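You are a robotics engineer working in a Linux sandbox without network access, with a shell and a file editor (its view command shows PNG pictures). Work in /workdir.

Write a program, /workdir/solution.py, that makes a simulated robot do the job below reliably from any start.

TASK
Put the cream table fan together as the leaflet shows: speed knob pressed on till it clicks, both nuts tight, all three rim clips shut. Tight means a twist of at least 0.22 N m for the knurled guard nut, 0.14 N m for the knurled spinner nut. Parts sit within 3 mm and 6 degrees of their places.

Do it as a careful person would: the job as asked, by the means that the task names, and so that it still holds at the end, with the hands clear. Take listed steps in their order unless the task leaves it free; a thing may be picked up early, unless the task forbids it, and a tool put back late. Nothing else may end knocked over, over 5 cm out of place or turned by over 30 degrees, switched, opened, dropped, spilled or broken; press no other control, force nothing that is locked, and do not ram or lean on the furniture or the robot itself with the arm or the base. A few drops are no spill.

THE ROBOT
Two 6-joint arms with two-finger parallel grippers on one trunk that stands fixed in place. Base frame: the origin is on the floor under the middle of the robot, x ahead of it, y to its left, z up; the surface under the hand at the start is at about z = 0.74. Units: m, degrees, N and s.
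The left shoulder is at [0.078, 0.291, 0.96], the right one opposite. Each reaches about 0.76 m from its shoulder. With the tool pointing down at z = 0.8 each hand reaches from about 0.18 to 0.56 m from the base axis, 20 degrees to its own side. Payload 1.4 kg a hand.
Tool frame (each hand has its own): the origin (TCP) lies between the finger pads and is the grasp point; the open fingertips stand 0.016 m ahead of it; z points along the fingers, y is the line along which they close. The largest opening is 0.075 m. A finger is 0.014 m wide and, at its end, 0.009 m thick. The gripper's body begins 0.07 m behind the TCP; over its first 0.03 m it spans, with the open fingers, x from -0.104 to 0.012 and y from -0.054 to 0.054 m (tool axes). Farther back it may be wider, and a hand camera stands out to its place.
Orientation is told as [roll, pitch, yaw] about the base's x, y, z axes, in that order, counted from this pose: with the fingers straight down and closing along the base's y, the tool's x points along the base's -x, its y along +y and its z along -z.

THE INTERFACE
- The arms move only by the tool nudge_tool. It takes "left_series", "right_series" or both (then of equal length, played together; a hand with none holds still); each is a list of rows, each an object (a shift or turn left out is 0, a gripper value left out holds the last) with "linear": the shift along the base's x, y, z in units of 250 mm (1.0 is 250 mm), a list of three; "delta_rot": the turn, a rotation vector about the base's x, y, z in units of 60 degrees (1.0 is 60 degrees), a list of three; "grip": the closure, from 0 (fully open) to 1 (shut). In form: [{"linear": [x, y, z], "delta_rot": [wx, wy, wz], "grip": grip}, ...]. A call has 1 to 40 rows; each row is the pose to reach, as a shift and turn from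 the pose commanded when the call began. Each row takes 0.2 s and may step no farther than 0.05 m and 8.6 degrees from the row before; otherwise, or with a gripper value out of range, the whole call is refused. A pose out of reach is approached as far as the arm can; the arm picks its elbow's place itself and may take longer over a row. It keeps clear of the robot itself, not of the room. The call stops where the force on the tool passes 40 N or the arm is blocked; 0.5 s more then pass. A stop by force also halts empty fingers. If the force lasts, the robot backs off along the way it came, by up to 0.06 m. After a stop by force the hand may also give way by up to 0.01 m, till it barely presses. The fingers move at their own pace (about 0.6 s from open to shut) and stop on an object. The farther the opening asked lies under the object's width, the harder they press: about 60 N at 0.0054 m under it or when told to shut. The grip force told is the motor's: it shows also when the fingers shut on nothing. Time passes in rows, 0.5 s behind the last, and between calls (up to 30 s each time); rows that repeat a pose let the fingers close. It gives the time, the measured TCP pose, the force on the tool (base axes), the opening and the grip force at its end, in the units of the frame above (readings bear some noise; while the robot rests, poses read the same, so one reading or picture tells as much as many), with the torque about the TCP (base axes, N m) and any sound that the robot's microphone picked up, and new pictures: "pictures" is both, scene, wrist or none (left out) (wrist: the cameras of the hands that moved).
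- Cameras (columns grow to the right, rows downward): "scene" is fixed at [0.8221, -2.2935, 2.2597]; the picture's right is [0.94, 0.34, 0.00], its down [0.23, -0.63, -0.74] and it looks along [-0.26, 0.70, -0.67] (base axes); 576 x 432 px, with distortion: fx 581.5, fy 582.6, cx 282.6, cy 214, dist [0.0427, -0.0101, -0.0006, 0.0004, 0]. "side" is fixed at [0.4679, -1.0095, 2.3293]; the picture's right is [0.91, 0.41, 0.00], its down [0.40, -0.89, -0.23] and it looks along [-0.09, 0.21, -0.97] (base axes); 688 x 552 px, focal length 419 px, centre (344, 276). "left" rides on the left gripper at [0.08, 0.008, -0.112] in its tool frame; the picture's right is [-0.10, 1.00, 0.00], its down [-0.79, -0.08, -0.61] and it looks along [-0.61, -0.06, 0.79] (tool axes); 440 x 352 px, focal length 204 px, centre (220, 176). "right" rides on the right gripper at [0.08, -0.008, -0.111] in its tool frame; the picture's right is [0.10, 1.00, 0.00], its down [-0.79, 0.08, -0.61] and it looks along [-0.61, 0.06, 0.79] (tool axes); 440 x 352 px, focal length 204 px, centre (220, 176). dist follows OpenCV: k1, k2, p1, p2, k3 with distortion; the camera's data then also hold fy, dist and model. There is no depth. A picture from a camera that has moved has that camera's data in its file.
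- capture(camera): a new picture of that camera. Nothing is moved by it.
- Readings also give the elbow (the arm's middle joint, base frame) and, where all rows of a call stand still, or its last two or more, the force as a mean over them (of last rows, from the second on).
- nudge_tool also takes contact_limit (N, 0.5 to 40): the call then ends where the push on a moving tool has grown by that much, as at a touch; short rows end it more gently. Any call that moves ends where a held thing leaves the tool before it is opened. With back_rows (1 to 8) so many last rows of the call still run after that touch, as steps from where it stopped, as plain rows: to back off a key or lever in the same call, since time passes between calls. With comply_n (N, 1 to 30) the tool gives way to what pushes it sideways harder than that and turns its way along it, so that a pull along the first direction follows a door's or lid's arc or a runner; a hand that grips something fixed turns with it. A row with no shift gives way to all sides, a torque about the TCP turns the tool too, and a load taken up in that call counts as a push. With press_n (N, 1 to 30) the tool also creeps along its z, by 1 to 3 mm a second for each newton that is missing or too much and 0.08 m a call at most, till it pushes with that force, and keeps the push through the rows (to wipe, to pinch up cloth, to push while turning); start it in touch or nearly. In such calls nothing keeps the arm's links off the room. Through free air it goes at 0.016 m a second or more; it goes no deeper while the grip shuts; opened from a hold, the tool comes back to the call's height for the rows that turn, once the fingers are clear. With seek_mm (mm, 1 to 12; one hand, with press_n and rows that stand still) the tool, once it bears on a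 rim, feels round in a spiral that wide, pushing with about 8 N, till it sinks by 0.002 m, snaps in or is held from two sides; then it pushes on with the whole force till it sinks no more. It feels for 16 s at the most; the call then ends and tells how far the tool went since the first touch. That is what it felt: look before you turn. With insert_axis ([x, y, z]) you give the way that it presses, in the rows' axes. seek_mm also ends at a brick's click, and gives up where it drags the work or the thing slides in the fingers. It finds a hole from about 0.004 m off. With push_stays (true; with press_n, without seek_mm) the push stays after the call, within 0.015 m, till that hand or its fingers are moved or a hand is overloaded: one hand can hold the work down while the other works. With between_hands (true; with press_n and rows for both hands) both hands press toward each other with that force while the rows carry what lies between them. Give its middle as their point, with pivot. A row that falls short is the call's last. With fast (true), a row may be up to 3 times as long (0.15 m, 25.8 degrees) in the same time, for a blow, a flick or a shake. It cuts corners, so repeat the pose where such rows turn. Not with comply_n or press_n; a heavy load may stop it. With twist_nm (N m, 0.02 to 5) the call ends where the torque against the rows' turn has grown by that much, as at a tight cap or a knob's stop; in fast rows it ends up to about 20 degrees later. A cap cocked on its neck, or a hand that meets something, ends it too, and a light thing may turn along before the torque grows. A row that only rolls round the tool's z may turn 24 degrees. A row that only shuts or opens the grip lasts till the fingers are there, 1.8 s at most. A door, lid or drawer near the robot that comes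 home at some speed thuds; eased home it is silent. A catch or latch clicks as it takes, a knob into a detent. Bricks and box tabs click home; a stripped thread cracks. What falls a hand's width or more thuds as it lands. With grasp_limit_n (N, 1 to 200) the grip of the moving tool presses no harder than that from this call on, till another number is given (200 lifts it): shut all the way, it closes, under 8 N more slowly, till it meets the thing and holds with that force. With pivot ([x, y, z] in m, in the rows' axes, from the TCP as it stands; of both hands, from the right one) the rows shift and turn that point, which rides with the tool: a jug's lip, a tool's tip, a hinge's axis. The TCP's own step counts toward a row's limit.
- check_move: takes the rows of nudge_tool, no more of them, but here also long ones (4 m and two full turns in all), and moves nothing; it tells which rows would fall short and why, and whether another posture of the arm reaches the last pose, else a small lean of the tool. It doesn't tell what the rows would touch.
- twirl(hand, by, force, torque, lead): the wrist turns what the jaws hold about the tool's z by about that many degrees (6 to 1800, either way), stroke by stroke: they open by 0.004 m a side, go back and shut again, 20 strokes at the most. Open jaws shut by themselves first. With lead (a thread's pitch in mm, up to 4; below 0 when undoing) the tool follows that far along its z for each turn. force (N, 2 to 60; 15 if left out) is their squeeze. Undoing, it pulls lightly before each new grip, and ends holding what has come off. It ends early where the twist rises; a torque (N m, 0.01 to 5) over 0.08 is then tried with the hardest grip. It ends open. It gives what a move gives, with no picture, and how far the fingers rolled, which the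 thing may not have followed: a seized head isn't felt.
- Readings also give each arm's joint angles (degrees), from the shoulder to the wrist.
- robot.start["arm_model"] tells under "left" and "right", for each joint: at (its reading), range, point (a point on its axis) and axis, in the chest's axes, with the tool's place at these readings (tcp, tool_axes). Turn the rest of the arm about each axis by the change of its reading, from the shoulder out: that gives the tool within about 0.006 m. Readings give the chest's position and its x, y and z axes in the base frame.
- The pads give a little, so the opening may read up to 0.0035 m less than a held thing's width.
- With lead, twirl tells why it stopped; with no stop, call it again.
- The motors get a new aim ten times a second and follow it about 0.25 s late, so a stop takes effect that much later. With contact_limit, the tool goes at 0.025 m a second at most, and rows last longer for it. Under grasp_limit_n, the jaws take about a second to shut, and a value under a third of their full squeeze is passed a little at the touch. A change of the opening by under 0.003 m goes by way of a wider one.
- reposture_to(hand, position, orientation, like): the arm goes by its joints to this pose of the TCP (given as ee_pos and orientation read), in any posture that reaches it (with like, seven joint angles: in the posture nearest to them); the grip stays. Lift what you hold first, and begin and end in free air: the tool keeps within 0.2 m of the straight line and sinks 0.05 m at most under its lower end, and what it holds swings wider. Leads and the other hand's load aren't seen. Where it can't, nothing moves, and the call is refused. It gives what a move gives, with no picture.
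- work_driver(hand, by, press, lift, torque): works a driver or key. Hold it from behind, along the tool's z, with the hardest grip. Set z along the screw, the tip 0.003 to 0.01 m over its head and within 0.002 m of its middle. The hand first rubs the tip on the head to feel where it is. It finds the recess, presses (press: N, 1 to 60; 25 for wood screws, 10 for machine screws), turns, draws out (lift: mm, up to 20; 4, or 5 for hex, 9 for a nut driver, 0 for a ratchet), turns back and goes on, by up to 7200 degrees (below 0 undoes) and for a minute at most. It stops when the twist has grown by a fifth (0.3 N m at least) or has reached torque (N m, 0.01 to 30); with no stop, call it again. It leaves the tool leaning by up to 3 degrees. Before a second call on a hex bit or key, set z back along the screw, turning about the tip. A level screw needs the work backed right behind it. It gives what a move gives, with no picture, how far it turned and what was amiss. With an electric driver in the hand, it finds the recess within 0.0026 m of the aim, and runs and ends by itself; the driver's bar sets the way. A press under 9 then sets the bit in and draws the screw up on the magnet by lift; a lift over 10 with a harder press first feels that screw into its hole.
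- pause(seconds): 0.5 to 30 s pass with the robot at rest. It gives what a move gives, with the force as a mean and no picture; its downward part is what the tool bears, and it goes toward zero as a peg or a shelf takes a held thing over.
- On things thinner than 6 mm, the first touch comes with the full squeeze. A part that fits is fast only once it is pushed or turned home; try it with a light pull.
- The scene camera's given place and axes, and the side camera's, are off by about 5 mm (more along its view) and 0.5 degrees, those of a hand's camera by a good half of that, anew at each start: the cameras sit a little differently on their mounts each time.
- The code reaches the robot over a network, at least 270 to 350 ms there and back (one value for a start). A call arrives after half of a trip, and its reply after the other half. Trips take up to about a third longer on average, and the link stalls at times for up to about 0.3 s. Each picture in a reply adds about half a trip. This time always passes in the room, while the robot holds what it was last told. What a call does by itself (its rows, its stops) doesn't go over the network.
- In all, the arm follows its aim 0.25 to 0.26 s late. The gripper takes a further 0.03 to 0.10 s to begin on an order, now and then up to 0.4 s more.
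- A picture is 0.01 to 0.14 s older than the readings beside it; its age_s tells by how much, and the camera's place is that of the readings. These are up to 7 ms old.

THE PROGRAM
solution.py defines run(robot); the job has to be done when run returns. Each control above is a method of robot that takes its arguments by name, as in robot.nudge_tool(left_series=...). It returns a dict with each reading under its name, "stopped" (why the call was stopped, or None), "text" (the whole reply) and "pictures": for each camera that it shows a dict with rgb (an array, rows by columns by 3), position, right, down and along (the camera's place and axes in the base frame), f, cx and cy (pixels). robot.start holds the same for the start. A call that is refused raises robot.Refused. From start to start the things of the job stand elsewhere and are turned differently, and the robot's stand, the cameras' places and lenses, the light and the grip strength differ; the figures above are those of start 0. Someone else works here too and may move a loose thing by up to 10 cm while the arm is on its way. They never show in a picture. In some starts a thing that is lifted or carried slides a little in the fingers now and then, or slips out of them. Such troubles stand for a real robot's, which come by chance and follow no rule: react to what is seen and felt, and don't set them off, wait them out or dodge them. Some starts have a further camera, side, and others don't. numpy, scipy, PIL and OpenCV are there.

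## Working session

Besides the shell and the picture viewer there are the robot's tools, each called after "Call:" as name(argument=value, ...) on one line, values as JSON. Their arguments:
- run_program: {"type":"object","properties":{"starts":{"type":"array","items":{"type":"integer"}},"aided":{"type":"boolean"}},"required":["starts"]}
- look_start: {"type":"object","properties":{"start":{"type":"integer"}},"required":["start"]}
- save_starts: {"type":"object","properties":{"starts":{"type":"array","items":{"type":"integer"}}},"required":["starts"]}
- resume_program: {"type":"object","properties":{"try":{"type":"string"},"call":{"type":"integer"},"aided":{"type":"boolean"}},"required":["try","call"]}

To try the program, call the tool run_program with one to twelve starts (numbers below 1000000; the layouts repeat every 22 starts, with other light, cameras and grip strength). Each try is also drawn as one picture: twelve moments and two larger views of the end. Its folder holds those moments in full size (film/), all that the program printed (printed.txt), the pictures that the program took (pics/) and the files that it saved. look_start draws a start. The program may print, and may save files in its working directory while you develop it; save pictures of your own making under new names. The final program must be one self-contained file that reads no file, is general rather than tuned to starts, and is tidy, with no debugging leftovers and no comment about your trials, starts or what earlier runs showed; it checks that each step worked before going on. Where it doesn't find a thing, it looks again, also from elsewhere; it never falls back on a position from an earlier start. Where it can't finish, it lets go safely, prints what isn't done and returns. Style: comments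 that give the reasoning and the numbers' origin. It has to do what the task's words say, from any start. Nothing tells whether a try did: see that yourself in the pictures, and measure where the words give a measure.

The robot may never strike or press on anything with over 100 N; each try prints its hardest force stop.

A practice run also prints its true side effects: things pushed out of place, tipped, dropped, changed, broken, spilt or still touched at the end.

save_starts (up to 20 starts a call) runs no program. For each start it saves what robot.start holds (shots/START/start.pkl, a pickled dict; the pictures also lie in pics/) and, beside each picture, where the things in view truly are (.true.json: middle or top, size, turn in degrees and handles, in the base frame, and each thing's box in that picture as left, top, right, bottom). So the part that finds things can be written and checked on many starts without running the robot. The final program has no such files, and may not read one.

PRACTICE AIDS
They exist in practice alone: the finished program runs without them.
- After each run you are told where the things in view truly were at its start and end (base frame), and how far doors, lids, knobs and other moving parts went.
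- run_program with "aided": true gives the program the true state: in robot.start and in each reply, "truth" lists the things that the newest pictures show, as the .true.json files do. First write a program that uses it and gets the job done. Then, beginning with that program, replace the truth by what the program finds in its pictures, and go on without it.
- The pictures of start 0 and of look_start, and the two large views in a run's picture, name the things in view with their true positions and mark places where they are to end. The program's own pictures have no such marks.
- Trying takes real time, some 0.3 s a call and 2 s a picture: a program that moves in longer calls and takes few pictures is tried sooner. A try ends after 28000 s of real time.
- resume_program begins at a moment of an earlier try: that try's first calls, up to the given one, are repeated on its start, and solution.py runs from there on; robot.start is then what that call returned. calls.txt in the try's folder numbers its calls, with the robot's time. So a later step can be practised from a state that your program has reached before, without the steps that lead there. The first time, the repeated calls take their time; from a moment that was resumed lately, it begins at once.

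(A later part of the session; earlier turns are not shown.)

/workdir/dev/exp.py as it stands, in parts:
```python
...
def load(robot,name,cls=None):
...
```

```bash
cd /workdir && cat src/i_build.py; cat dev/dry.py
```

```text
# ---------------------------------------------------------------- putting the fan together

# Where each part's foot belongs, in the fan's frame.
KNOB_SEAT, REAR_SEAT, NUT_SEAT = STEM + 0.001 * UP, FACE * UP, 0.1507 * UP
PROPELLER_SEAT, SPINNER_SEAT, FRONT_SEAT = 0.169 * UP, 0.1945 * UP, 0.181 * UP
PROPELLER_CLEAR = SHAFT_TOP - PROPELLER_SEAT[2] + 0.016
# A clip is pushed by this point inside the shut fingertips, on an arc of this radius about its hinge.
KNUCKLE, ARC = np.array([0.0, 0.0, 0.010]), 0.0185


class Fitter(Carrier):
    """The leaflet's steps. Each may be run again after a failure, from wherever its part then is."""

    def seat_ease(self, part, seat, lift):
        """Each arm's ease at a seat. Leaning by over 40 degrees, a hand neither sees nor holds its part well."""
        cost = self.holds[part].cost
        return {arm: self.ease_at(arm, part, (self.fan.at(seat), self.fan.pose[1]), lift) - 24 * np.maximum(cost - 0.12, 0)
                for arm in self.arms}

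    def both_views(self, arm, watched):
        return [self.look(arm)] + ([self.look(self.other(arm))] if watched else [])

    def offset(self, part, seat):
        """How far a part is beside and above its seat."""
        off = relative(self.fan.pose, part.pose)[0] - seat
        return norm(off[:2]), off[2]

    def over(self, part, seat, height):
        """The tool pose that has the held part so high over its seat, which is a pose in the fan's frame."""
        return self.hand_for(part, raised(compose(self.fan.pose, seat), height))

    def bring(self, arm, seat, clear, gap):
        """Carry the held part over its seat at a clear height, and let it hang `gap` over the seat, true to the
        fan as both hands' cameras see the two. Returns whether the other hand found a place to watch from."""
        part = self.held(arm)
        self.travel(arm, self.over(part, seat, clear))
        target = self.fan.at(seat[0]) + gap * UP
        own = unit((target - self.camera(arm, *arm.pose())[0]) * [1, 1, 0])
        # Seen from the side, and 35 degrees from above, which also shows what is inside the guard.
        watched = self.watch(self.other(arm), target, lambda sight: -np.abs(sight @ own) - np.abs(sight[:, 2] + 0.57),
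                             through=[part, self.fan, self.rear])
        self.align(arm, seat, clear, watched, 0.002)
        self.line(arm, *self.over(part, seat, gap + 0.003), lead=self.lag(arm), step=0.008)
        self.align(arm, seat, gap, watched, 0.0007)
        return watched

    def align(self, arm, seat, height, watched, within):
        """Look and correct till the held part hangs plumb over its seat."""
        part = self.held(arm)
        for _ in range(4):
            views = self.both_views(arm, watched)
            self.track_fan(views)
            self.track_load(arm, views)
            beside = self.offset(part, seat[0])[0]
            self.settle(arm, *self.over(part, seat, height), within=within)
            if beside < 2 * within:
                return

    def lower(self, arm, seat, entry, push):
        """Let the held part down on its seat, which it meets at the height `entry`, and push (N).

        Returns how high over the seat the hand has it then."""
        part = self.held(arm)
        self.settle(arm, *self.over(part, seat, entry + 0.0015), tries=3)
        # From here on the fan guides the part, and correcting would only shove the fan.
        lead, slack = self.lag(arm, push), self.lag(arm)
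        if entry > 0.008:
            self.line(arm, *self.over(part, seat, entry - 0.006), lead=slack, step=0.002)
            if self.offset(part, seat[0])[1] > entry - 0.002:
                self.feel_in(arm, self.over(part, seat, entry - 0.006), slack)
            if self.offset(part, seat[0])[1] > entry - 0.002:
                return self.offset(part, seat[0])[1]
        self.line(arm, *self.over(part, seat, 0), lead=lead, step=0.003)
        return self.offset(part, seat[0])[1]

    def feel_in(self, arm, pose, lead):
        """Circle a part that bears on a rim. The joints' friction swallows the first 3 mm of the circles."""
        share = np.linspace(0, 1, 40)
        radius = 0.0055 * np.minimum(np.minimum(4 * share, 0.5 + 0.6 * share), 8 * (1 - share))
        self.trace(arm, pose[0] + radius[:, None] * heading(900 * share), np.array([pose[1]] * 40), lead=lead, step=0.003)

    def lift_off(self, arm, seat, height):
        """Raise the held part from the fan, with pulls too light to lift the fan; returns whether it came."""
        part = self.held(arm)
        while self.offset(part, seat[0])[1] < height - 0.003:
            before = self.offset(part, seat[0])[1]
            self.line(arm, arm.pose()[0] + 0.01 * UP, step=0.004)
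            if self.offset(part, seat[0])[1] < before + 0.0035:
                return False
        return True

    def leave(self, arm, width=None):
        """Let go of a part on the fan."""
        part = self.held(arm)
        self.let_go(arm, width or self.holds[part].opening)
        part.on_fan = relative(self.fan.pose, part.pose)

    def seated(self, part, seat, views):
        """Whether pictures show a part on its seat, well within the task's 3 mm and 6 degrees."""
        self.track_fan(views)
        if not self.refit(part, views, [0.001, 0.001, 0.003, 2, 2, 3], FAR[2:]):
            return False
        beside, above = self.offset(part, seat)
        return beside < 0.0025 and above < 0.002 and part.tilt < 3.5

    def finish(self, arm, part, seat, watched):
        """Let go of a part that has been put on, and see that it sits."""
        self.leave(arm)
        self.draw_back(arm)
        if not self.seated(part, seat, self.both_views(arm, watched)):
            raise Trouble(f"the {part.name} does not sit on its place")

    def put_on(self, part, place, period, clear, entry):
        """Fetch a part that only has to be lowered on its place."""
        plan = self.fetch(part, self.seat_ease(part, place, clear), period)
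        arm, seat = plan.arm, (place, spin(plan.turned))
        watched = self.bring(arm, seat, clear, entry + 0.004)
        for _ in range(3):
            if self.lower(arm, seat, entry, 1.5) < 0.004 or not self.lift_off(arm, seat, entry + 0.005):
                break
            self.align(arm, seat, entry + 0.004, watched, 0.0005)
        else:
            raise Trouble(f"the {part.name} does not go on")
        self.finish(arm, part, place, watched)

    # ------------------------------------------------------------ knob

    def fit_knob(self):
        knob, entry = self.knob, STEM_TOP - KNOB_SEAT[2]
        plan = self.fetch(knob, self.seat_ease(knob, KNOB_SEAT, 0.03), None)
        arm, seat = plan.arm, (KNOB_SEAT, spin(plan.turned))
        watched = self.bring(arm, seat, 0.03, entry + 0.004)
        for push in (15, 20, 25):
            heard = self.stay(arm, 10, press_n=push, seek_mm=4, insert_axis=[0, 0, -1]).get("heard") or ""
            if "snap" in heard or "click" in heard:
                return self.finish(arm, knob, KNOB_SEAT, watched)
            if self.offset(knob, KNOB_SEAT)[1] > entry - 0.003 and self.lift_off(arm, seat, entry + 0.005):
                self.align(arm, seat, entry + 0.004, watched, 0.0005)
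        raise Trouble("the speed knob does not click")

    # ------------------------------------------------------------ rear guard and propeller

    def fit_rear_guard(self):
        self.look_ahead()
        self.put_on(self.rear, REAR_SEAT, 180, SHAFT_TOP - FACE + 0.015, BOSS_TOP - FACE)

    def later(self, question, *mounted):
        """Answer a question about the time when the rear guard and some more parts will be on the fan."""
        poses = [(part, part.pose) for part in (self.rear,) + mounted]
        for part, _ in poses:
            part.pose = self.fan.at(REAR_SEAT), self.fan.pose[1]
        answer = question()
        for part, pose in poses:
            part.pose = pose
        return answer

    def look_ahead(self):
        """The mounted rear guard overhangs the bench: first move the parts to which it would bar the way."""
        for nut, place in ((self.nut, NUT_SEAT), (self.spinner, SPINNER_SEAT)):
            if self.later(lambda: max(self.ease_at(arm, nut, nut.pose).max() for arm in self.arms)) < 0.4:
                ends = self.later(lambda: self.stroke_ease(nut, place)[1])
                self.relay(nut, lambda pose: self.later(lambda: self.plan(nut, pose, ends, None).mark), ablest(ends))

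        def at_hand():
            ends = self.seat_ease(self.propeller, PROPELLER_SEAT, PROPELLER_CLEAR)
            return (self.plan(self.propeller, self.propeller.pose, ends, None).mark > 1.2
                    or (self.plan_drag(lambda spot: self.any_turn(ends, spot)) or [0])[0] > 1.2)

        def prospect(spot):
            """A mark for reaching a blade there, whichever way the blades then point."""
            return 1 + max(min(self.touches(arm, spot + spin(self.facing(arm, spot) + 180 + turned) @ BLADE_SPOT)[1].max()
                               for turned in (-60, 60)) for arm in self.arms)

        for _ in range(3):
            pull = not self.later(at_hand, self.nut) and self.plan_drag(lambda spot: self.later(lambda: prospect(spot)))
            if not pull:
                return
            self.drag(*pull[1:])

    def fit_propeller(self):
        self.put_on(self.propeller, PROPELLER_SEAT, None, PROPELLER_CLEAR, SHAFT_TOP - PROPELLER_SEAT[2])

    # ------------------------------------------------------------ nuts

    def fit_guard_nut(self):
        self.screw_on(self.nut, NUT_SEAT, BOSS_TOP, 0.22)

    def fit_spinner(self):
        self.screw_on(self.spinner, SPINNER_SEAT, SHAFT_TOP, 0.14)

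    def stroke_ease(self, nut, place):
        """The longest stroke (degrees) that a hand makes with ease, and each arm's ease for grasps that begin it."""
        above, down = self.seat_ease(nut, place, SHAFT_TOP - place[2] + 0.012), self.seat_ease(nut, place, 0.012)
        for stroke in (100, 80, 60, 40):
            ends = {arm: np.min([above[arm]] + [np.roll(down[arm], k, 1) for k in range(stroke // 10 + 1)], 0) for arm in self.arms}
            if max(ease.max() for ease in ends.values()) > 0.4:
                break
        return stroke, ends

    def swing(self, arm, degrees, **options):
        """Turn the hand clockwise about the fan's shaft, which is how both threads tighten."""
        p, R = arm.pose()
        turns = spin(np.linspace(0, -degrees, 30)[1:])
        return self.trace(arm, self.fan.p + turns @ (p - self.fan.p), turns @ R, **options)

    def start_nut(self, arm, seat, top, stroke, clear):
        """Set the held nut on its thread and turn it till a light pull shows that the thread has taken it."""
        nut, entry = self.held(arm), top - seat[0][2]
        for _ in range(4):
            self.bring(arm, seat, clear, entry + 0.004)
            self.settle(arm, *self.over(nut, seat, entry + 0.001), tries=3)
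            self.line(arm, *self.over(nut, seat, entry - 0.004), lead=self.lag(arm, 2.0), step=0.002)
            self.park(self.other(arm))
            self.swing(arm, stroke, lead=(-0.003 * UP, np.eye(3)), swing=5, twist_nm=0.1)
            if not self.lift_off(arm, seat, clear):
                return self.lean_on(arm)
        raise Trouble(f"the thread does not take the {nut.name}")

    def regrip(self, arm, nut, row, azimuth, force):
        """Swing the open hand back round a nut on the fan, and grip it there."""
        centre = np.r_[self.fan.p[:2], nut.p[2]], np.eye(3)
        now = bearing(arm.pose()[1][:, 1]) - 90
        p, R = compose(centre, pinch(np.linspace(azimuth - wrap(azimuth - now), azimuth, 30)[1:], LEANS[row], 0.004))
        self.trace(arm, p, R)
        self.settle(arm, p[-1], R[-1], within=0.001, tries=4)
        self.grip(arm, 0, force)
        if not self.holds[nut].fills(arm.width):
            raise Trouble(f"the fingers did not get hold of the {nut.name}")

    def measure_nut(self, arm, nut, place):
        """How high over its seat the hand's camera shows a nut on its thread."""
        views = [self.look(arm)]
        self.track_fan(views)
        self.place(nut, (np.r_[self.fan.p[:2], nut.p[2]], np.eye(3)))
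        if not self.refit(nut, views, [0.0005, 0.0005, 0.002, 2, 2, 0]):
            nut.strayed, nut.on_fan = True, None
            raise Trouble(f"the {nut.name} is not on its thread")
        return self.offset(nut, place)[1]

    def screw_on(self, nut, place, top, tight):
        """Run a nut down its thread in strokes, and tighten it to well over `tight` (N m)."""
        clear, opening = SHAFT_TOP - place[2] + 0.012, self.holds[nut].width + 0.012
        stroke, ends = self.stroke_ease(nut, place)
        if nut.on_fan:
            plan = best_of(self.pairing(arm, nut, ease, ease, 360) for arm, ease in ends.items())
            if not plan.mark:
                raise Trouble(f"no hand can turn the {nut.name}")
            arm, azimuth = plan.arm, self.fan.yaw + TURNS[plan.way]
            grasp = compose((np.r_[self.fan.p[:2], nut.p[2]], np.eye(3)), pinch(azimuth, LEANS[plan.row], 0.004))
            self.send(arm, raised(grasp, clear - 0.01), opening)
            self.track_fan([self.look(arm)])
            self.line(arm, *grasp, step=0.01)
        else:
            plan = self.fetch(nut, ends, None)
            arm, azimuth = plan.arm, self.fan.yaw + TURNS[plan.way] + plan.turned
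            self.start_nut(arm, (place, spin(plan.turned)), top, stroke, clear)
            self.leave(arm, opening)
        # Both threads have a pitch of 1.25 mm, so 10 mm of them take 8 turns.
        snug = False
        for _ in range(int(11 * 360 / stroke)):
            above = self.measure_nut(arm, nut, place)
            if snug and above < 0.0015:
                self.regrip(arm, nut, plan.row, azimuth, 50)
                # Pushing down keeps the fan from turning along. Slow rows keep the stop from coming late.
                self.lean_on(arm, 4.0)
                reply = self.swing(arm, min(stroke, 50), lead=(-4.0 / STIFFNESS * UP, np.eye(3)), swing=1.5, twist_nm=1.6 * tight)
                self.let_go(arm, opening)
                if "torque" in (reply["stopped"] or ""):
                    self.measure_nut(arm, nut, place)
                    return self.draw_back(arm)
            else:
                self.regrip(arm, nut, plan.row, azimuth, 20)
                reply = self.swing(arm, stroke, lead=(-0.0005 * UP, np.eye(3)), swing=5, twist_nm=0.075)
                snug = "torque" in (reply["stopped"] or "")
                self.grip(arm, opening)
        raise Trouble(f"the {nut.name} does not get tight")

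    # ------------------------------------------------------------ front guard and clips

    def fit_front_guard(self):
        self.put_on(self.front, FRONT_SEAT, 120, SPINNER_SEAT[2] + self.spinner.height - FRONT_SEAT[2] + 0.012, 0.006)

    def clip_views(self, clips):
        """Pictures of clips, from above and as far as can be from outside: the propeller is then not behind them."""
        views = []
        for arm in self.arms:
            self.park(self.other(arm))
            for clip in clips:
                outward = self.front.pose[1] @ heading(clip)
                if self.watch(arm, self.front.at(spin(clip) @ HINGE), lambda sight: -2 * np.abs(sight[:, 2] + 0.75) - sight @ outward,
                              through=[self.front, self.rear]):
                    views.append(self.look(arm))
        if not (views and self.refit(self.front, views, [0.003, 0.003, 0.001, 1, 1, 0], FAR[2:])):
            raise Trouble("the front guard is not to be seen on the fan")
        # The guard sits on the rear one, so the fan is wherever the guard is; its base tells how it is turned.
        seen = self.front.pose
        guess = seen[0] - FRONT_SEAT, self.fan.pose[1]
        found = fit(self.fan.shape, views, guess, [0.001, 0.001, 0.001, 0, 0, 3], FAR[2:], self.covers(self.fan))
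        self.place(self.fan, found.pose if found.support > SURE else guess)
        self.place(self.front, seen)
        return views

    def is_shut(self, clip, views):
        marks = tab_marks(views, self.front.pose, [clip], CLIP_ANGLES, self.blue_covers())[0]
        return marks[1:].max() <= max(marks[0], 0)

    def turn_front(self, degrees):
        """Turn the front guard on the rim, by its cap."""
        guard, hold = self.front, self.holds[self.front]
        ends = self.seat_ease(guard, FRONT_SEAT, 0.025)
        plan = best_of(self.pairing(arm, guard, np.roll(ease, 1, 1), np.minimum(ease, np.roll(ease, 2, 1)), 360) for arm, ease in ends.items())
        if not plan.mark:
            raise Trouble("no hand can turn the front guard")
        arm = plan.arm
        grasp = lambda height: raised(compose((guard.p, self.fan.pose[1]), hold.pose(plan.row, plan.way - 1)), height)
        self.send(arm, grasp(0.025), hold.opening)
        self.line(arm, *grasp(0.005), step=0.01)
        self.settle(arm, *grasp(0), within=0.001, tries=4)
        self.grip(arm, 0, 20)
        self.swing(arm, -degrees, lead=self.lag(arm), swing=2)
        self.let_go(arm, hold.opening)
        self.place(guard, (guard.p, guard.pose[1] @ spin(degrees)))
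        self.draw_back(arm)

    def square_front(self):
        """See that the front guard has a clip at the fan's back, as in the leaflet; returns the last pictures."""
        for _ in range(4):
            views = self.clip_views(CLIP_TURNS)
            askew = wrap(self.front.yaw - self.fan.yaw, 120)
            if abs(askew) < 2.5:
                return views
            self.turn_front(-askew)
        raise Trouble("the front guard stays turned off its place")

    def on_arc(self, clip, R, angle, radius=ARC):
        """Where the TCP is when the fingertips stand at an angle from straight below a clip's hinge."""
        local = HINGE + radius * about([0, -1, 0], np.asarray(angle, float)) @ -UP
        return self.front.at(local @ spin(clip).T) - apply(R, KNUCKLE)

    def pusher(self, arm, clip):
        """The tool axes with which a hand best pushes a clip shut, and a mark for them."""
        azimuth, lean, roll = grid(self.facing(arm, self.front.p) + np.arange(-120, 121, 10.0), np.arange(0, 91, 10.0), np.arange(-90, 91, 45.0))
        R = tool(azimuth, lean, roll)
        dome = self.front.bodies[:-len(CLIP_TURNS)]
        obstacles = self.obstacles(arm, [self.front]) + [lambda points: self.front.distance(points, dome)]
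        del obstacles[2]        # the other arm will have made room
        margin, room = np.full(len(R), 99.0), np.full(len(R), 1.0)
        for angle, radius in ((150, 0.045), (150, ARC), (90, ARC), (30, ARC), (60, 0.04)):
            q = arm.solve(self.on_arc(clip, R, angle, radius), R)
            margin = np.minimum(margin, arm.margin(q))
            good = (margin > 5) & (room > 0.001)
            centres, radii = arm_balls(arm, q[good], 0)
            behind = np.r_[np.tile(FINGER_POINTS[:, 2], 2) < 0.004, np.ones(len(radii) - FINGER_COUNT, bool)]
            room[good] = np.minimum(room[good], clearance(obstacles, centres[:, behind], radii[behind]))
        inward = unit(-self.front.pose[1] @ heading(clip) - UP)
        marks = 2 + R[:, :, 2] @ inward + 60 * np.minimum(room, 0.012) + np.minimum(margin, 20) / 40 - 0.001 * np.abs(roll)
        marks *= (margin > 5) & (room > 0.001)
        return marks.max(), arm, R[marks.argmax()]

    def push_clip(self, clip, last):
        """Swing a clip down with the shut fingertips, to the angle `last`. It takes 1 to 2 N."""
        mark, arm, R = max((self.pusher(arm, clip) for arm in self.arms), key=lambda way: way[0])
        if not mark:
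            raise Trouble("no hand reaches one of the clips")
        self.send(arm, (self.on_arc(clip, R, 150, 0.045), R), 0.0)
        self.line(arm, self.on_arc(clip, R, 150, 0.025), R, step=0.01)
        self.settle(arm, self.on_arc(clip, R, 150), R, within=0.001)
        lead = self.lag(arm)
        for angles in np.array_split(np.linspace(150, last, 25)[1:], 4):
            self.trace(arm, self.on_arc(clip, R, angles), np.array([R] * len(angles)), lead=lead, step=0.003)
        self.line(arm, self.on_arc(clip, R, 60, 0.04), R, step=0.01)

    def shut_clips(self):
        for last in (25, 20, 15, 15):
            views = self.square_front()
            open_clips = [clip for clip in CLIP_TURNS if not self.is_shut(clip, views)]
            if not open_clips:
                return
            for k, clip in enumerate(open_clips):
                if k:   # a push may have turned the guard
                    self.clip_views([clip])
                self.push_clip(clip, last)
        raise Trouble("a clip stays open")

    # ------------------------------------------------------------ failures

    def clear_hands(self):
        """Put back what a hand still holds, or leave it on the fan if it is fast there, and park both."""
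        for arm in self.arms:
            part = self.held(arm)
            if part and norm((part.p - self.fan.at(STEM if part is self.knob else UP))[:2]) < 0.01:
                place = relative(self.fan.pose, part.pose)
                if not self.lift_off(arm, place, STEM_TOP + 0.01 - place[0][2] if part is self.knob else 0.225 - place[0][2]):
                    self.leave(arm)
                    self.draw_back(arm)
        for arm in sorted(self.arms, key=lambda arm: self.held(arm) is not None):
            if self.held(arm):
                self.set_down(arm, self.taken_from)
            elif 0.002 < arm.width and arm.gripping:
                self.let_go(arm, min(OPEN, arm.width + 0.02))
                self.draw_back(arm)
            self.park(arm)

    def persist(self, step, tries=5):
        """Do a step; after a failure clear the hands, find what has strayed, and do it again."""
        for attempt in range(tries):
            try:
                if attempt:
                    self.clear_hands()
                for thing in self.things:
                    if thing.strayed:
                        self.find_again(thing)
                return step()
            except Trouble as why:
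                print(f"{step.__name__}: {why}")
                trouble = why
                if self.last_pick:
                    self.last_pick[0].shun(self.last_pick[1])
        raise trouble


def run(robot):
    fitter = Fitter(robot)
    steps = [("the speed knob", fitter.fit_knob), ("the rear guard", fitter.fit_rear_guard),
             ("the guard nut", fitter.fit_guard_nut), ("the propeller", fitter.fit_propeller),
             ("the spinner nut", fitter.fit_spinner), ("the front guard", fitter.fit_front_guard),
             ("the rim clips", fitter.shut_clips)]
    try:
        fitter.take_stock()
        while steps:
            fitter.persist(steps[0][1])
            steps.pop(0)
        print("The fan is put together.")
    except Trouble as why:
        print(f"Giving up: {why}. Not done: {', '.join(name for name, _ in steps)}.")
    try:
        fitter.persist(fitter.clear_hands, 2)
    except Trouble:
        print("The hands could not be cleared.")
"the whole job without physics or pictures: tests the planning on the true layouts"
import sys,json,glob,pickle,time; sys.path.insert(0,'/workdir/dev')
from core import *
import core
np.set_printoptions(linewidth=200,suppress=True,precision=3)
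NAMES={'fan':'cream table fan','speed knob':'speed knob','rear guard':'rear guard','guard nut':'knurled guard nut','propeller':'blue propeller','spinner nut':'knurled spinner nut','front guard':'front guard'}
def true_pose(T,t):
    x=T[NAMES[t.name]]; c=np.array(x['centre'])
    if t.name=='fan': c=c+0.03*heading(x['yaw']+90)
    return np.r_[c[:2],x['foot_top_z'][0]],spin(x['yaw']+(6 if t.name=='propeller' else 0))
def put(a,pose):
    q=a.solve(*pose); a.q=q-a.bias(q,0); a.aim=a.read=a.told.forward(a.q)[:2]
class Fake:
    Refused=ZeroDivisionError
    def __init__(s,k): s.start=pickle.load(open(f'/workdir/shots/{k}/start.pkl','rb'))
class Dry(Fitter):
    out=''; rows=0; calls=0; pics=0; near=None; turned=0; shut=()
    def play(s,arm,p,R,width=None,**o):
        s.rows+=len(p); s.calls+=1; stop=None
        P=np.r_[[arm.aim[0]],p]; Q=np.r_[[arm.aim[1]],R]
        assert norm(np.diff(P,axis=0)).max()<0.05 and np.degrees(norm(rotvec(Q[1:]@inverse(Q[:-1])))).max()<8.6
        arm.aim=arm.read=(p[-1],R[-1]); arm.q=arm.told.solve(*arm.read)
        if width is not None:
            arm.width=width
            if width==0 and o['grasp_limit_n']!=30:
                t=min(s.things[1:],key=lambda t:t.distance(arm.pose()[0][None])[0]); arm.width=s.holds[t].width
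        if 'twist_nm' in o:
            s.turned+=1
            if s.turned%4==0 or o['twist_nm']>0.2: stop='torque'
        for t in s.things:
            if t.holder: t.pose=compose(t.holder.pose(),t.in_hand)
        return {'stopped':stop,'heard':'snap'}
    def look(s,arm): s.pics+=1; return None
    def confirm(s,*a): pass
    def track_fan(s,*a): pass
    def track_load(s,*a): pass
    def refit(s,t,*a):
        t.strayed=False; return True
    def locate(s,t,*a,**k): t.strayed=False; t.pose=(t.p,spin(s.random.uniform(0,120))); return True
    def lift_off(s,*a): return False
    def measure_nut(s,arm,nut,place): s.place(nut,(s.fan.at(place),np.eye(3))); return 0
    def seated(s,part,seat,views): s.place(part,(s.fan.at(seat),spin(part.yaw))); return True
    def is_shut(s,c,v): return c in s.shut
    def push_clip(s,c,l):
        m,arm,R=max((s.pusher(a,c) for a in s.arms),key=lambda w:w[0]); s.out+=' c%s%.1f'%(arm.name[0],m); super().push_clip(c,l); s.shut=(*s.shut,c)
    def pick(s,part,plan):
        s.out+=' %s:%s%.1f/%d'%(part.name[:3],plan.arm.name[0],plan.mark,s.holds[part].cost[plan.row,0]/.003+.5); super().pick(part,plan)
    def drag(s,arm,R,a,b):
        s.out+=' DRAG:%s%d'%(arm.name[0],norm(a-b)*1000); super().drag(arm,R,a,b)
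    def set_down(s,*a): s.out+='>'; super().set_down(*a)
    def stroke_ease(s,*a):
        r=super().stroke_ease(*a); s.out+=' s%d'%r[0]; return r
    def watch(s,*a,**k):
        r=super().watch(*a,**k); s.out+='' if r else '-w'; return r
core.fit=lambda *a,**k:Fit(None,0)
def layout(k,shift=(-0.008,0,0)):
    T={}
    for f in glob.glob(f'/workdir/shots/{k}/pics/*.true.json')+glob.glob(f'/workdir/shots/{k+22}/pics/*.true.json'):
        for x in json.load(open(f))['things']: T.setdefault(x['name'],x)
    b=Dry(Fake(k))
    for t in b.things: p,R=true_pose(T,t); t.pose=(p+shift,R)
    for a in b.arms: put(a,(np.array([0.26,0.38*a.side,1.03]),tool(15*a.side,8)))
    x=T.get('leaflet')
    if x:
        u,v=np.meshgrid(np.linspace(-.2,.2,30),np.linspace(-.18,.18,30)); y=x['yaw']
        b.clutter=cKDTree(np.array(x['centre'])+shift+u.reshape(-1,1)*heading(y)+v.reshape(-1,1)*(heading(y+90)+UP)*0.707)
    corners=np.concatenate([circle(t.radius,0,t.p[:2])[:,:2] for t in b.things]); b.area=corners[hull_of(corners)]
    return b
if __name__=='__main__':
  for k in map(int,sys.argv[1:]):
    b=layout(k); t0=time.time()
    try:
        for step in (b.fit_knob,b.fit_rear_guard,b.fit_guard_nut,b.fit_propeller,b.fit_spinner,b.fit_front_guard,b.shut_clips,b.clear_hands): step()
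    except Trouble as e: b.out+=' !!! '+str(e)
    print(k,b.out,'| %d calls %d pics %ds'%(b.calls,b.pics,time.time()-t0),flush=True)
```

View /workdir/start0/pics/000_side.png

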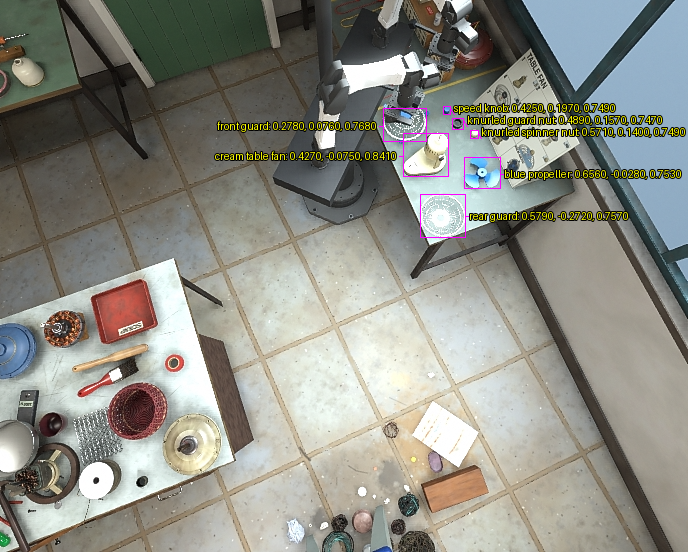

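```bash
cd /workdir && cat dev/harness.py dev/mk.py dev/ed.py dev/cal.py dev/rect.py; ls runs | tail -20; ls runs/026_start44
```

```text
import pickle, numpy as np, time
np.set_printoptions(linewidth=200,suppress=True,precision=4)
class Rec:
    "wraps the robot and keeps every reply"
    def __init__(s,robot,start=None):
        s.r=robot; s.Refused=robot.Refused; s.start=dict(robot.start); s.log=[]; s.truth={}
        if 'arm_model' not in s.start: s.start['arm_model']=pickle.load(open(f'/workdir/shots/{start or 0}/start.pkl','rb'))['arm_model']
        s.keep('start',{},s.start)
    def keep(s,name,kw,r):
        s.log.append((name,kw,dict(r)))
        t=r.get('truth') or []
        if isinstance(t,dict): t=t.get('things',[])
        for x in t: s.truth[x['name']]=x
    def __getattr__(s,name):
        def f(**kw):
            r=getattr(s.r,name)(**kw); s.keep(name,kw,r); return r
        return f
    def save(s): pickle.dump(s.log,open('log.pkl','wb'))
def extra(r):
    "the lines of a reply that are not plain readings"
    return ' | '.join(l for l in r['text'].split('\n') if not l.startswith(('left_','right_','chest','clock','left joints','right joints')))
import glob
def source(): return ''.join(open(f).read() for f in sorted(glob.glob('/workdir/src/*.py')))
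if __name__=='__main__': open('/workdir/dev/core.py','w').write(source())
def sub(p,a,b):
    p='/workdir/src/'+p; s=open(p).read(); assert s.count(a)==1,(p,s.count(a),a); open(p,'w').write(s.replace(a,b))
def between(p,a,b,new):
    p='/workdir/src/'+p; s=open(p).read(); assert s.count(a)==1,(p,s.count(a),a); i=s.index(a); j=s.index(b,i+1) if b else len(s); open(p,'w').write(s[:i]+new+s[j:])
"calibrated surveys, offline"
import sys; sys.path.insert(0,'/workdir/dev')
from exp import *
from rect import tile,overlay
class Fake:
    def __init__(s,start,truth): s.start=start; s.truth=truth
def cal(k,cls=None):
    st=pickle.load(open(f'/workdir/dev/cal/{k}.pkl','rb')); b=(cls or Cell)(Fake(st['start'],st['truth']))
    for a,(lv,e,tr,q,rd) in zip(b.arms,st['arms']): a.levelled=lv; a.set_errors(e); a.trailing=tr; a.q=q; a.read=rd; a.aim=rd
    V=[]
    for d in st['views']:
        v=View.__new__(View); v.__dict__.update(d); v.arm=getattr(b,d['hand']); V.append(v)
    return b,V,st['points']
import sys,pickle; sys.path.insert(0,'/workdir/dev')
from core import *
np.set_printoptions(linewidth=200,suppress=True,precision=4)
def rect(v,o,ex,ey,xr,yr,res,grid=0.01,gamma=1):
    ys,xs=np.meshgrid(np.arange(yr[1],yr[0],-res),np.arange(xr[0],xr[1],res),indexing='ij')
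    uv=v.project(o+xs[...,None]*ex+ys[...,None]*ey).astype('f4'); im=cv2.remap(np.ascontiguousarray(v.rgb[...,::-1]),uv[...,0],uv[...,1],cv2.INTER_CUBIC)
    im=np.clip(255*(im/255)**gamma,0,255).astype('u1')
    for x in np.arange(np.ceil(xr[0]/grid)*grid,xr[1],grid):
        for y in np.arange(np.ceil(yr[0]/grid)*grid,yr[1],grid):
            cv2.circle(im,(int(round((x-xr[0])/res)),int(round((yr[1]-y)/res))),1,(0,0,255) if abs(x)>1e-6 else (0,255,0),-1)
    for y in np.arange(np.ceil(yr[0]/grid)*grid,yr[1],grid*2): cv2.putText(im,'%d'%round(y*1000),(0,int((yr[1]-y)/res)+4),0,0.35,(255,0,255),1)
    return im
def side(v,c,xr,yr,res,**k):
    d=unit((np.r_[c[:2],0]-v.p)*[1,1,0]); return rect(v,np.r_[c[:2],0],np.cross(d,UP),UP,xr,yr,res,**k)
def top(v,c,z,r,res,yaw=0,**k): return rect(v,np.r_[c[:2],z],heading(yaw),heading(yaw+90),(-r,r),(-r,r),res,**k)
def tile(ims,nc,out='/workdir/pics/a.png'):
    h=max(i.shape[0] for i in ims); w=max(i.shape[1] for i in ims)
    ims=[cv2.copyMakeBorder(i,0,h-i.shape[0],0,w-i.shape[1],0) for i in ims]
    while len(ims)%nc: ims.append(np.zeros_like(ims[0]))
    cv2.imwrite(out,np.vstack([np.hstack(ims[i:i+nc]) for i in range(0,len(ims),nc)]))
def overlay(v,items,r=60,sc=4,covers=(),centre=None):
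    c=v.project(items[0][1][0] if centre is None else centre).round().astype(int); x0,y0=c-r
    im=cv2.warpAffine(np.ascontiguousarray(v.rgb[...,::-1]),np.array([[sc,0,-x0*sc],[0,sc,-y0*sc]],float),(2*r*sc,2*r*sc),flags=cv2.INTER_CUBIC)
    for shape,pose in items:
        loc,n,k=shape.contour(v,pose,list(covers)+v.others)
        for u in v.project(pose[0]+loc@pose[1].T): cv2.circle(im,tuple(((u-[x0,y0])*sc).round().astype(int)),1 if sc>3 else 0,(0,0,255),-1)
    return np.ascontiguousarray(im[::-1,::-1])
def replay(run,upto=None,arms=None):
    "arms and views (with .k = index in the log) of a run"
    L=pickle.load(open(f'/workdir/runs/{run}/log.pkl','rb'))
    arms=arms or [Arm(L[0][2],h) for h in HANDS]; V=[]
    for k,(name,kw,r) in enumerate(L[:upto]):
        if 'clock' in r:
            for a in arms: a.note(r)
        if k:
          for i,a in enumerate(arms):
            if a.name in r.get('pictures',{}): V.append(View(a,r['pictures'][a.name],arms[1-i])); V[-1].k=k
    return L,arms,V
def truth(L):
    T={}
    for n,k,r in L:
        for x in r.get('truth') or []: T[x['name']]=x
    return T
def with_state(run,state):
    st=pickle.load(open(f'/workdir/dev/state/{state}.pkl','rb')); s0=pickle.load(open('/workdir/shots/1/start.pkl','rb'))
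    arms=[Arm(s0,h) for h in HANDS]
    for a,(lv,e,tr) in zip(arms,st['arms']): a.levelled=lv; a.told=st.get('told',{}).get(a.name,a.told); a.set_errors(e)
    return (*replay(run,arms=arms),st)
017_start1
018_start1
019_start1
020_start1
021_start1
022_start1
023_start1
024_start1
025_start1
026_start44
026_start45
026_start46
026_start47
026_start48
026_start49
026_start50
026_start51
026_start52
026_start53
026_start54
calls.txt
film
film.png
log.pkl
pics
printed.txt
solution.py
```

```bash
cd /workdir && cat dev/exp.py | head -80; cat solution.py | tail -30; python3 -c "
import json
print(json.dumps(json.load(open('shots/1/pics/000_side.true.json')) if __import__('os').path.exists('shots/1/pics/000_side.true.json') else json.load(open('shots/1/pics/000_scene.true.json')))[:3000])"
```

```text
"shared by experiments"
import sys,pickle,os,time
from core import *
from harness import *
from survey import *
NAMES={'fan':'cream table fan','speed knob':'speed knob','rear guard':'rear guard','guard nut':'knurled guard nut','propeller':'blue propeller','spinner nut':'knurled spinner nut','front guard':'front guard'}
def mm(v): return (np.asarray(v)*1000).round(1)
def true_pose(robot,t):
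    x=robot.truth[NAMES[t.name]]; c=np.array(x['centre'])
    if t.name=='fan': c=c+0.03*heading(x['yaw']+90)
    return np.r_[c[:2],x['foot_top_z'][0]],spin(x['yaw']+(6 if t.name=='propeller' else 0))
def say(b,arm,tag=''):
    p,R=arm.pose(); print(tag,'p',mm(p),'F',arm.force,'T',arm.torque,'w',mm(arm.width),b.reply['stopped'],extra(b.reply))
def save(b,name):
    st=dict(arms=[(a.levelled,a.errors,a.trailing) for a in b.arms],things=[(t.pose,t.holder and t.holder.name,t.in_hand) for t in b.things],clutter=b.clutter,told={a.name:a.told for a in b.arms},mounts=b.mounts,truth=b.robot.truth)
    pickle.dump(st,open(f'/workdir/dev/state/{name}.pkl','wb')); print('saved',name,'after',len(b.robot.log)-1,'calls of this run')
def load(robot,name,cls=None):
    st=pickle.load(open(f'/workdir/dev/state/{name}.pkl','rb'))
    robot=Rec(robot); s0=pickle.load(open('/workdir/shots/1/start.pkl','rb')); now=robot.start; robot.start=s0
    b=(cls or Cell)(robot); robot.start=now
    for a,(lv,e,tr) in zip(b.arms,st['arms']): a.levelled=lv; a.told=st.get('told',{}).get(a.name,a.told); a.set_errors(e)
    for t,(pose,h,ih) in zip(b.things,st['things']): t.pose,t.in_hand=pose,ih; t.holder=h and getattr(b,h)
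    b.clutter,b.mounts=st['clutter'],st['mounts']; robot.truth={**st['truth'],**robot.truth}
    b.take(now if 'clock' in now else robot.pause(seconds=0.5))
    for a,(lv,e,tr) in zip(b.arms,st['arms']): a.trailing=tr; a.aim=a.read
    return b
def setup(robot):
    robot=Rec(robot); b=Cell(robot); V=survey(b); P=calibrate(b.arms,V,1)
    floor=P[P[:,2]<0.2]; sh,R=level(b.arms,V,fit_plane(floor,np.geomspace(0.1,0.01,8)),None); P=P@R.T+sh
    for t in b.things: t.pose=true_pose(robot,t)
    for rnd in range(2):
        Z=[]
        for t in b.things:
            f=fit(t.shape,V,t.pose,np.r_[.01,.01,.01,0,0,4*bool(t.period)],reaches=(7,5,4,3,2,1.5,1.5) if not rnd else (2,1.5),covers=b.covers(t)); t.pose=f.pose; Z.append(f.p)
            print(t.name,mm(f.p),round(f.yaw,1),round(f.support,2),f.count,mm(f.spread[:3]))
        if not rnd:
            sh,R=level(b.arms,V,fit_plane(np.array(Z),[0.003,0.002],0.02),TABLE); P=P@R.T+sh
            for t in b.things: t.pose=(R@t.p+sh,t.pose[1])
    for t in b.things: t.pose=(np.r_[t.p[:2],TABLE],t.pose[1])
    keep=(P[:,2]>TABLE+0.008)&(P[:,2]<1.2)&(norm(P[:,:2])<1.2)&(P[:,0]>0.17)
    for t in b.things: keep&=t.distance(P)>0.02
    Q=P[keep]; Q=Q[cKDTree(Q).query(Q,3)[0][:,2]<0.03]; b.clutter=cKDTree(Q); print('clutter',len(Q))
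    return b,V

def old_pinch(foot,az,lean,low=0.0025):
    R=tool(az,lean); lean=np.asarray(lean,float)
    x0=0.004*np.clip(lean/20,-1,1)
    tip=np.stack([x0,0*x0,0*x0+0.016],-1)
    return foot+UP*(low+(0.007-np.abs(x0))*np.abs(np.sin(np.radians(lean))))[...,None]-apply(R,tip),R
def options(b,arm,foot,width,low=0.0025,but=(),lifts=(0,0.04),leans=np.arange(0,56,5.)):
    az,lean=np.meshgrid(b.facing(arm,foot)+np.arange(-70,71,10.),leans)
    p,R=old_pinch(foot,az,lean,low); score=np.full(az.shape,1.)
    for h in lifts:
        q=arm.solve(p+h*UP,R); ok=arm.margin(q)>6
        c,r=arm_balls(arm,q[ok],width); tips=np.r_[np.tile(FINGER_POINTS[:,2],2)>-0.02,np.zeros(len(r)-FINGER_COUNT,bool)]
        g=np.full(az.shape,-1.); g[ok]=np.minimum(clearance(b.obstacles(arm,but),c[:,~tips],r[~tips]),clearance(b.obstacles(arm,but)[1:],c[:,tips],r[tips])+0.012)
        score=np.minimum(score,g)
    return az,lean,score
def both(b): return [b.look(a) for a in b.arms]
def refit(b,t,V,doubt,reaches=(6,4,3,2,1.5,1.5)):
    f=fit(t.shape,V,t.pose,np.array(doubt,float),reaches,covers=b.covers(t))
    print(' refit',t.name,mm(f.p-t.p),'yaw',round(f.yaw,1),'tilt',round(f.tilt,1),round(f.support,2),f.count,mm(f.spread[:3]))
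    t.pose=f.pose
    if t.holder: t.in_hand=relative(t.holder.pose(),t.pose)
    return f
def pick(b,arm,t,az,lean,low=0.0025,force=200,lift=0.04):
    w=2*(0.02 if t is b.propeller else 0.0247 if t is b.front else t.radius)
    b.travel(arm,raised(old_pinch(t.p,az,lean,low),0.04),min(OPEN,w+0.025))
    refit(b,t,[b.look(arm)],[.01,.01,.0005,0,0,3*bool(t.period)])
    g=old_pinch(t.p,az,lean,low)
    b.line(arm,*raised(g,0.008),step=0.015); b.settle(arm,*g,within=0.0012,tries=4); say(b,arm,'at grasp')
    b.grip(arm,0,force); say(b,arm,'gripped')
    t.in_hand=relative(arm.pose(),t.pose); t.in_hand[0][1]=0; t.holder=arm
    b.line(arm,*raised(g,lift),step=0.015); say(b,arm,'lifted')
def hand_for(t,pose): 
    R=pose[1]@t.in_hand[1].T; return pose[0]-R@t.in_hand[0],R
def upright(t,az):
    "rotation of the held thing that has it upright with the tool at an azimuth"
    z=t.in_hand[1][:,2]; lean=np.degrees(np.arctan2(-z[0],-z[2])); R=tool(az,lean)@t.in_hand[1]
    return turn(np.cross(R[:,2],UP))@R
import sys
sys.path.insert(0,'/workdir/dev')
from exp import *
def run(robot):
    robot=Rec(robot); b=Cell(robot); survey(b); robot.save()
    print({extra(r) for n,k,r in robot.log[1:] if n=='nudge_tool'})
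{"time_s": 0.0, "things": [{"name": "cream table fan", "centre": [0.429, -0.07, 0.841], "size": [0.124, 0.184, 0.203], "yaw": -42.0, "tilt": 0, "foot_top_z": [0.74, 0.943], "box": [400, 111, 447, 157]}, {"name": "rear guard", "centre": [0.563, -0.206, 0.757], "size": [0.18, 0.18, 0.034], "yaw": -38.0, "tilt": 0, "foot_top_z": [0.74, 0.774], "box": [419, 161, 467, 206]}, {"name": "blue propeller", "centre": [0.67, -0.009, 0.753], "size": [0.144, 0.145, 0.026], "yaw": 39.0, "tilt": 0, "foot_top_z": [0.74, 0.766], "box": [465, 136, 503, 170]}, {"name": "front guard", "centre": [0.289, 0.08, 0.768], "size": [0.187, 0.187, 0.056], "yaw": -35.0, "tilt": 0, "foot_top_z": [0.74, 0.796], "box": [382, 84, 426, 121]}, {"name": "speed knob", "centre": [0.462, 0.11, 0.749], "size": [0.027, 0.027, 0.018], "yaw": 54.0, "tilt": 0, "foot_top_z": [0.74, 0.758], "box": [443, 104, 450, 112]}, {"name": "knurled guard nut", "centre": [0.514, 0.054, 0.747], "size": [0.045, 0.045, 0.015], "yaw": 136.0, "tilt": 0, "foot_top_z": [0.74, 0.755], "box": [447, 118, 460, 130]}, {"name": "knurled spinner nut", "centre": [0.354, 0.254, 0.749], "size": [0.031, 0.031, 0.019], "yaw": -148.0, "tilt": 0, "foot_top_z": [0.74, 0.759], "box": [430, 66, 438, 73]}, {"name": "back rim clip", "centre": [0.349, 0.164, 0.748], "moves": "turns", "axis": [0.81, -0.58, 0.0], "pivot": [0.344, 0.158, 0.746], "now": 110.0, "shut_open": [0.0, 110.0]}, {"name": "right rim clip", "centre": [0.332, -0.014, 0.748], "moves": "turns", "axis": [-0.91, -0.42, 0.0], "pivot": [0.329, -0.006, 0.746], "now": 110.0, "shut_open": [0.0, 110.0]}, {"name": "left rim clip", "centre": [0.186, 0.09, 0.748], "moves": "turns", "axis": [0.1, 1.0, 0.0], "pivot": [0.194, 0.089, 0.746], "now": 110.0, "shut_open": [0.0, 110.0]}, {"name": "red plug",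 "centre": [0.288, 0.285, 0.746], "size": [0.012, 0.012, 0.053], "yaw": -45.0, "tilt": 90, "foot_top_z": [0.74, 0.752]}, {"name": "red test lead", "centre": [0.181, 0.207, 0.742], "corners": [[0.241, 0.295, 0.746], [0.108, 0.155, 0.742], [0.129, 0.132, 0.742], [0.269, 0.267, 0.746]], "top_z": 0.746}, {"name": "red plug", "centre": [0.26, 0.314, 0.746], "size": [0.012, 0.012, 0.053], "yaw": -45.0, "tilt": 90, "foot_top_z": [0.74, 0.752]}, {"name": "yellow plug", "centre": [0.232, 0.342, 0.746], "size": [0.012, 0.012, 0.053], "yaw": -45.0, "tilt": 90, "foot_top_z": [0.74, 0.752]}, {"name": "yellow test lead", "centre": [0.124, 0.263, 0.742], "corners": [[0.185, 0.351, 0.746], [0.048, 0.206, 0.742], [0.068, 0.189, 0.742], [0.213, 0.323, 0.746]], "top_z": 0.746}, {"name": "red plug", "centre": [0.175, 0.398, 0.746], "size": [0.012, 0.012, 0.053], "yaw": -45.0, "tilt": 90, "foot_top_z": [0.74, 0.752], "box": [400, 23, 412, 28]}]}
```

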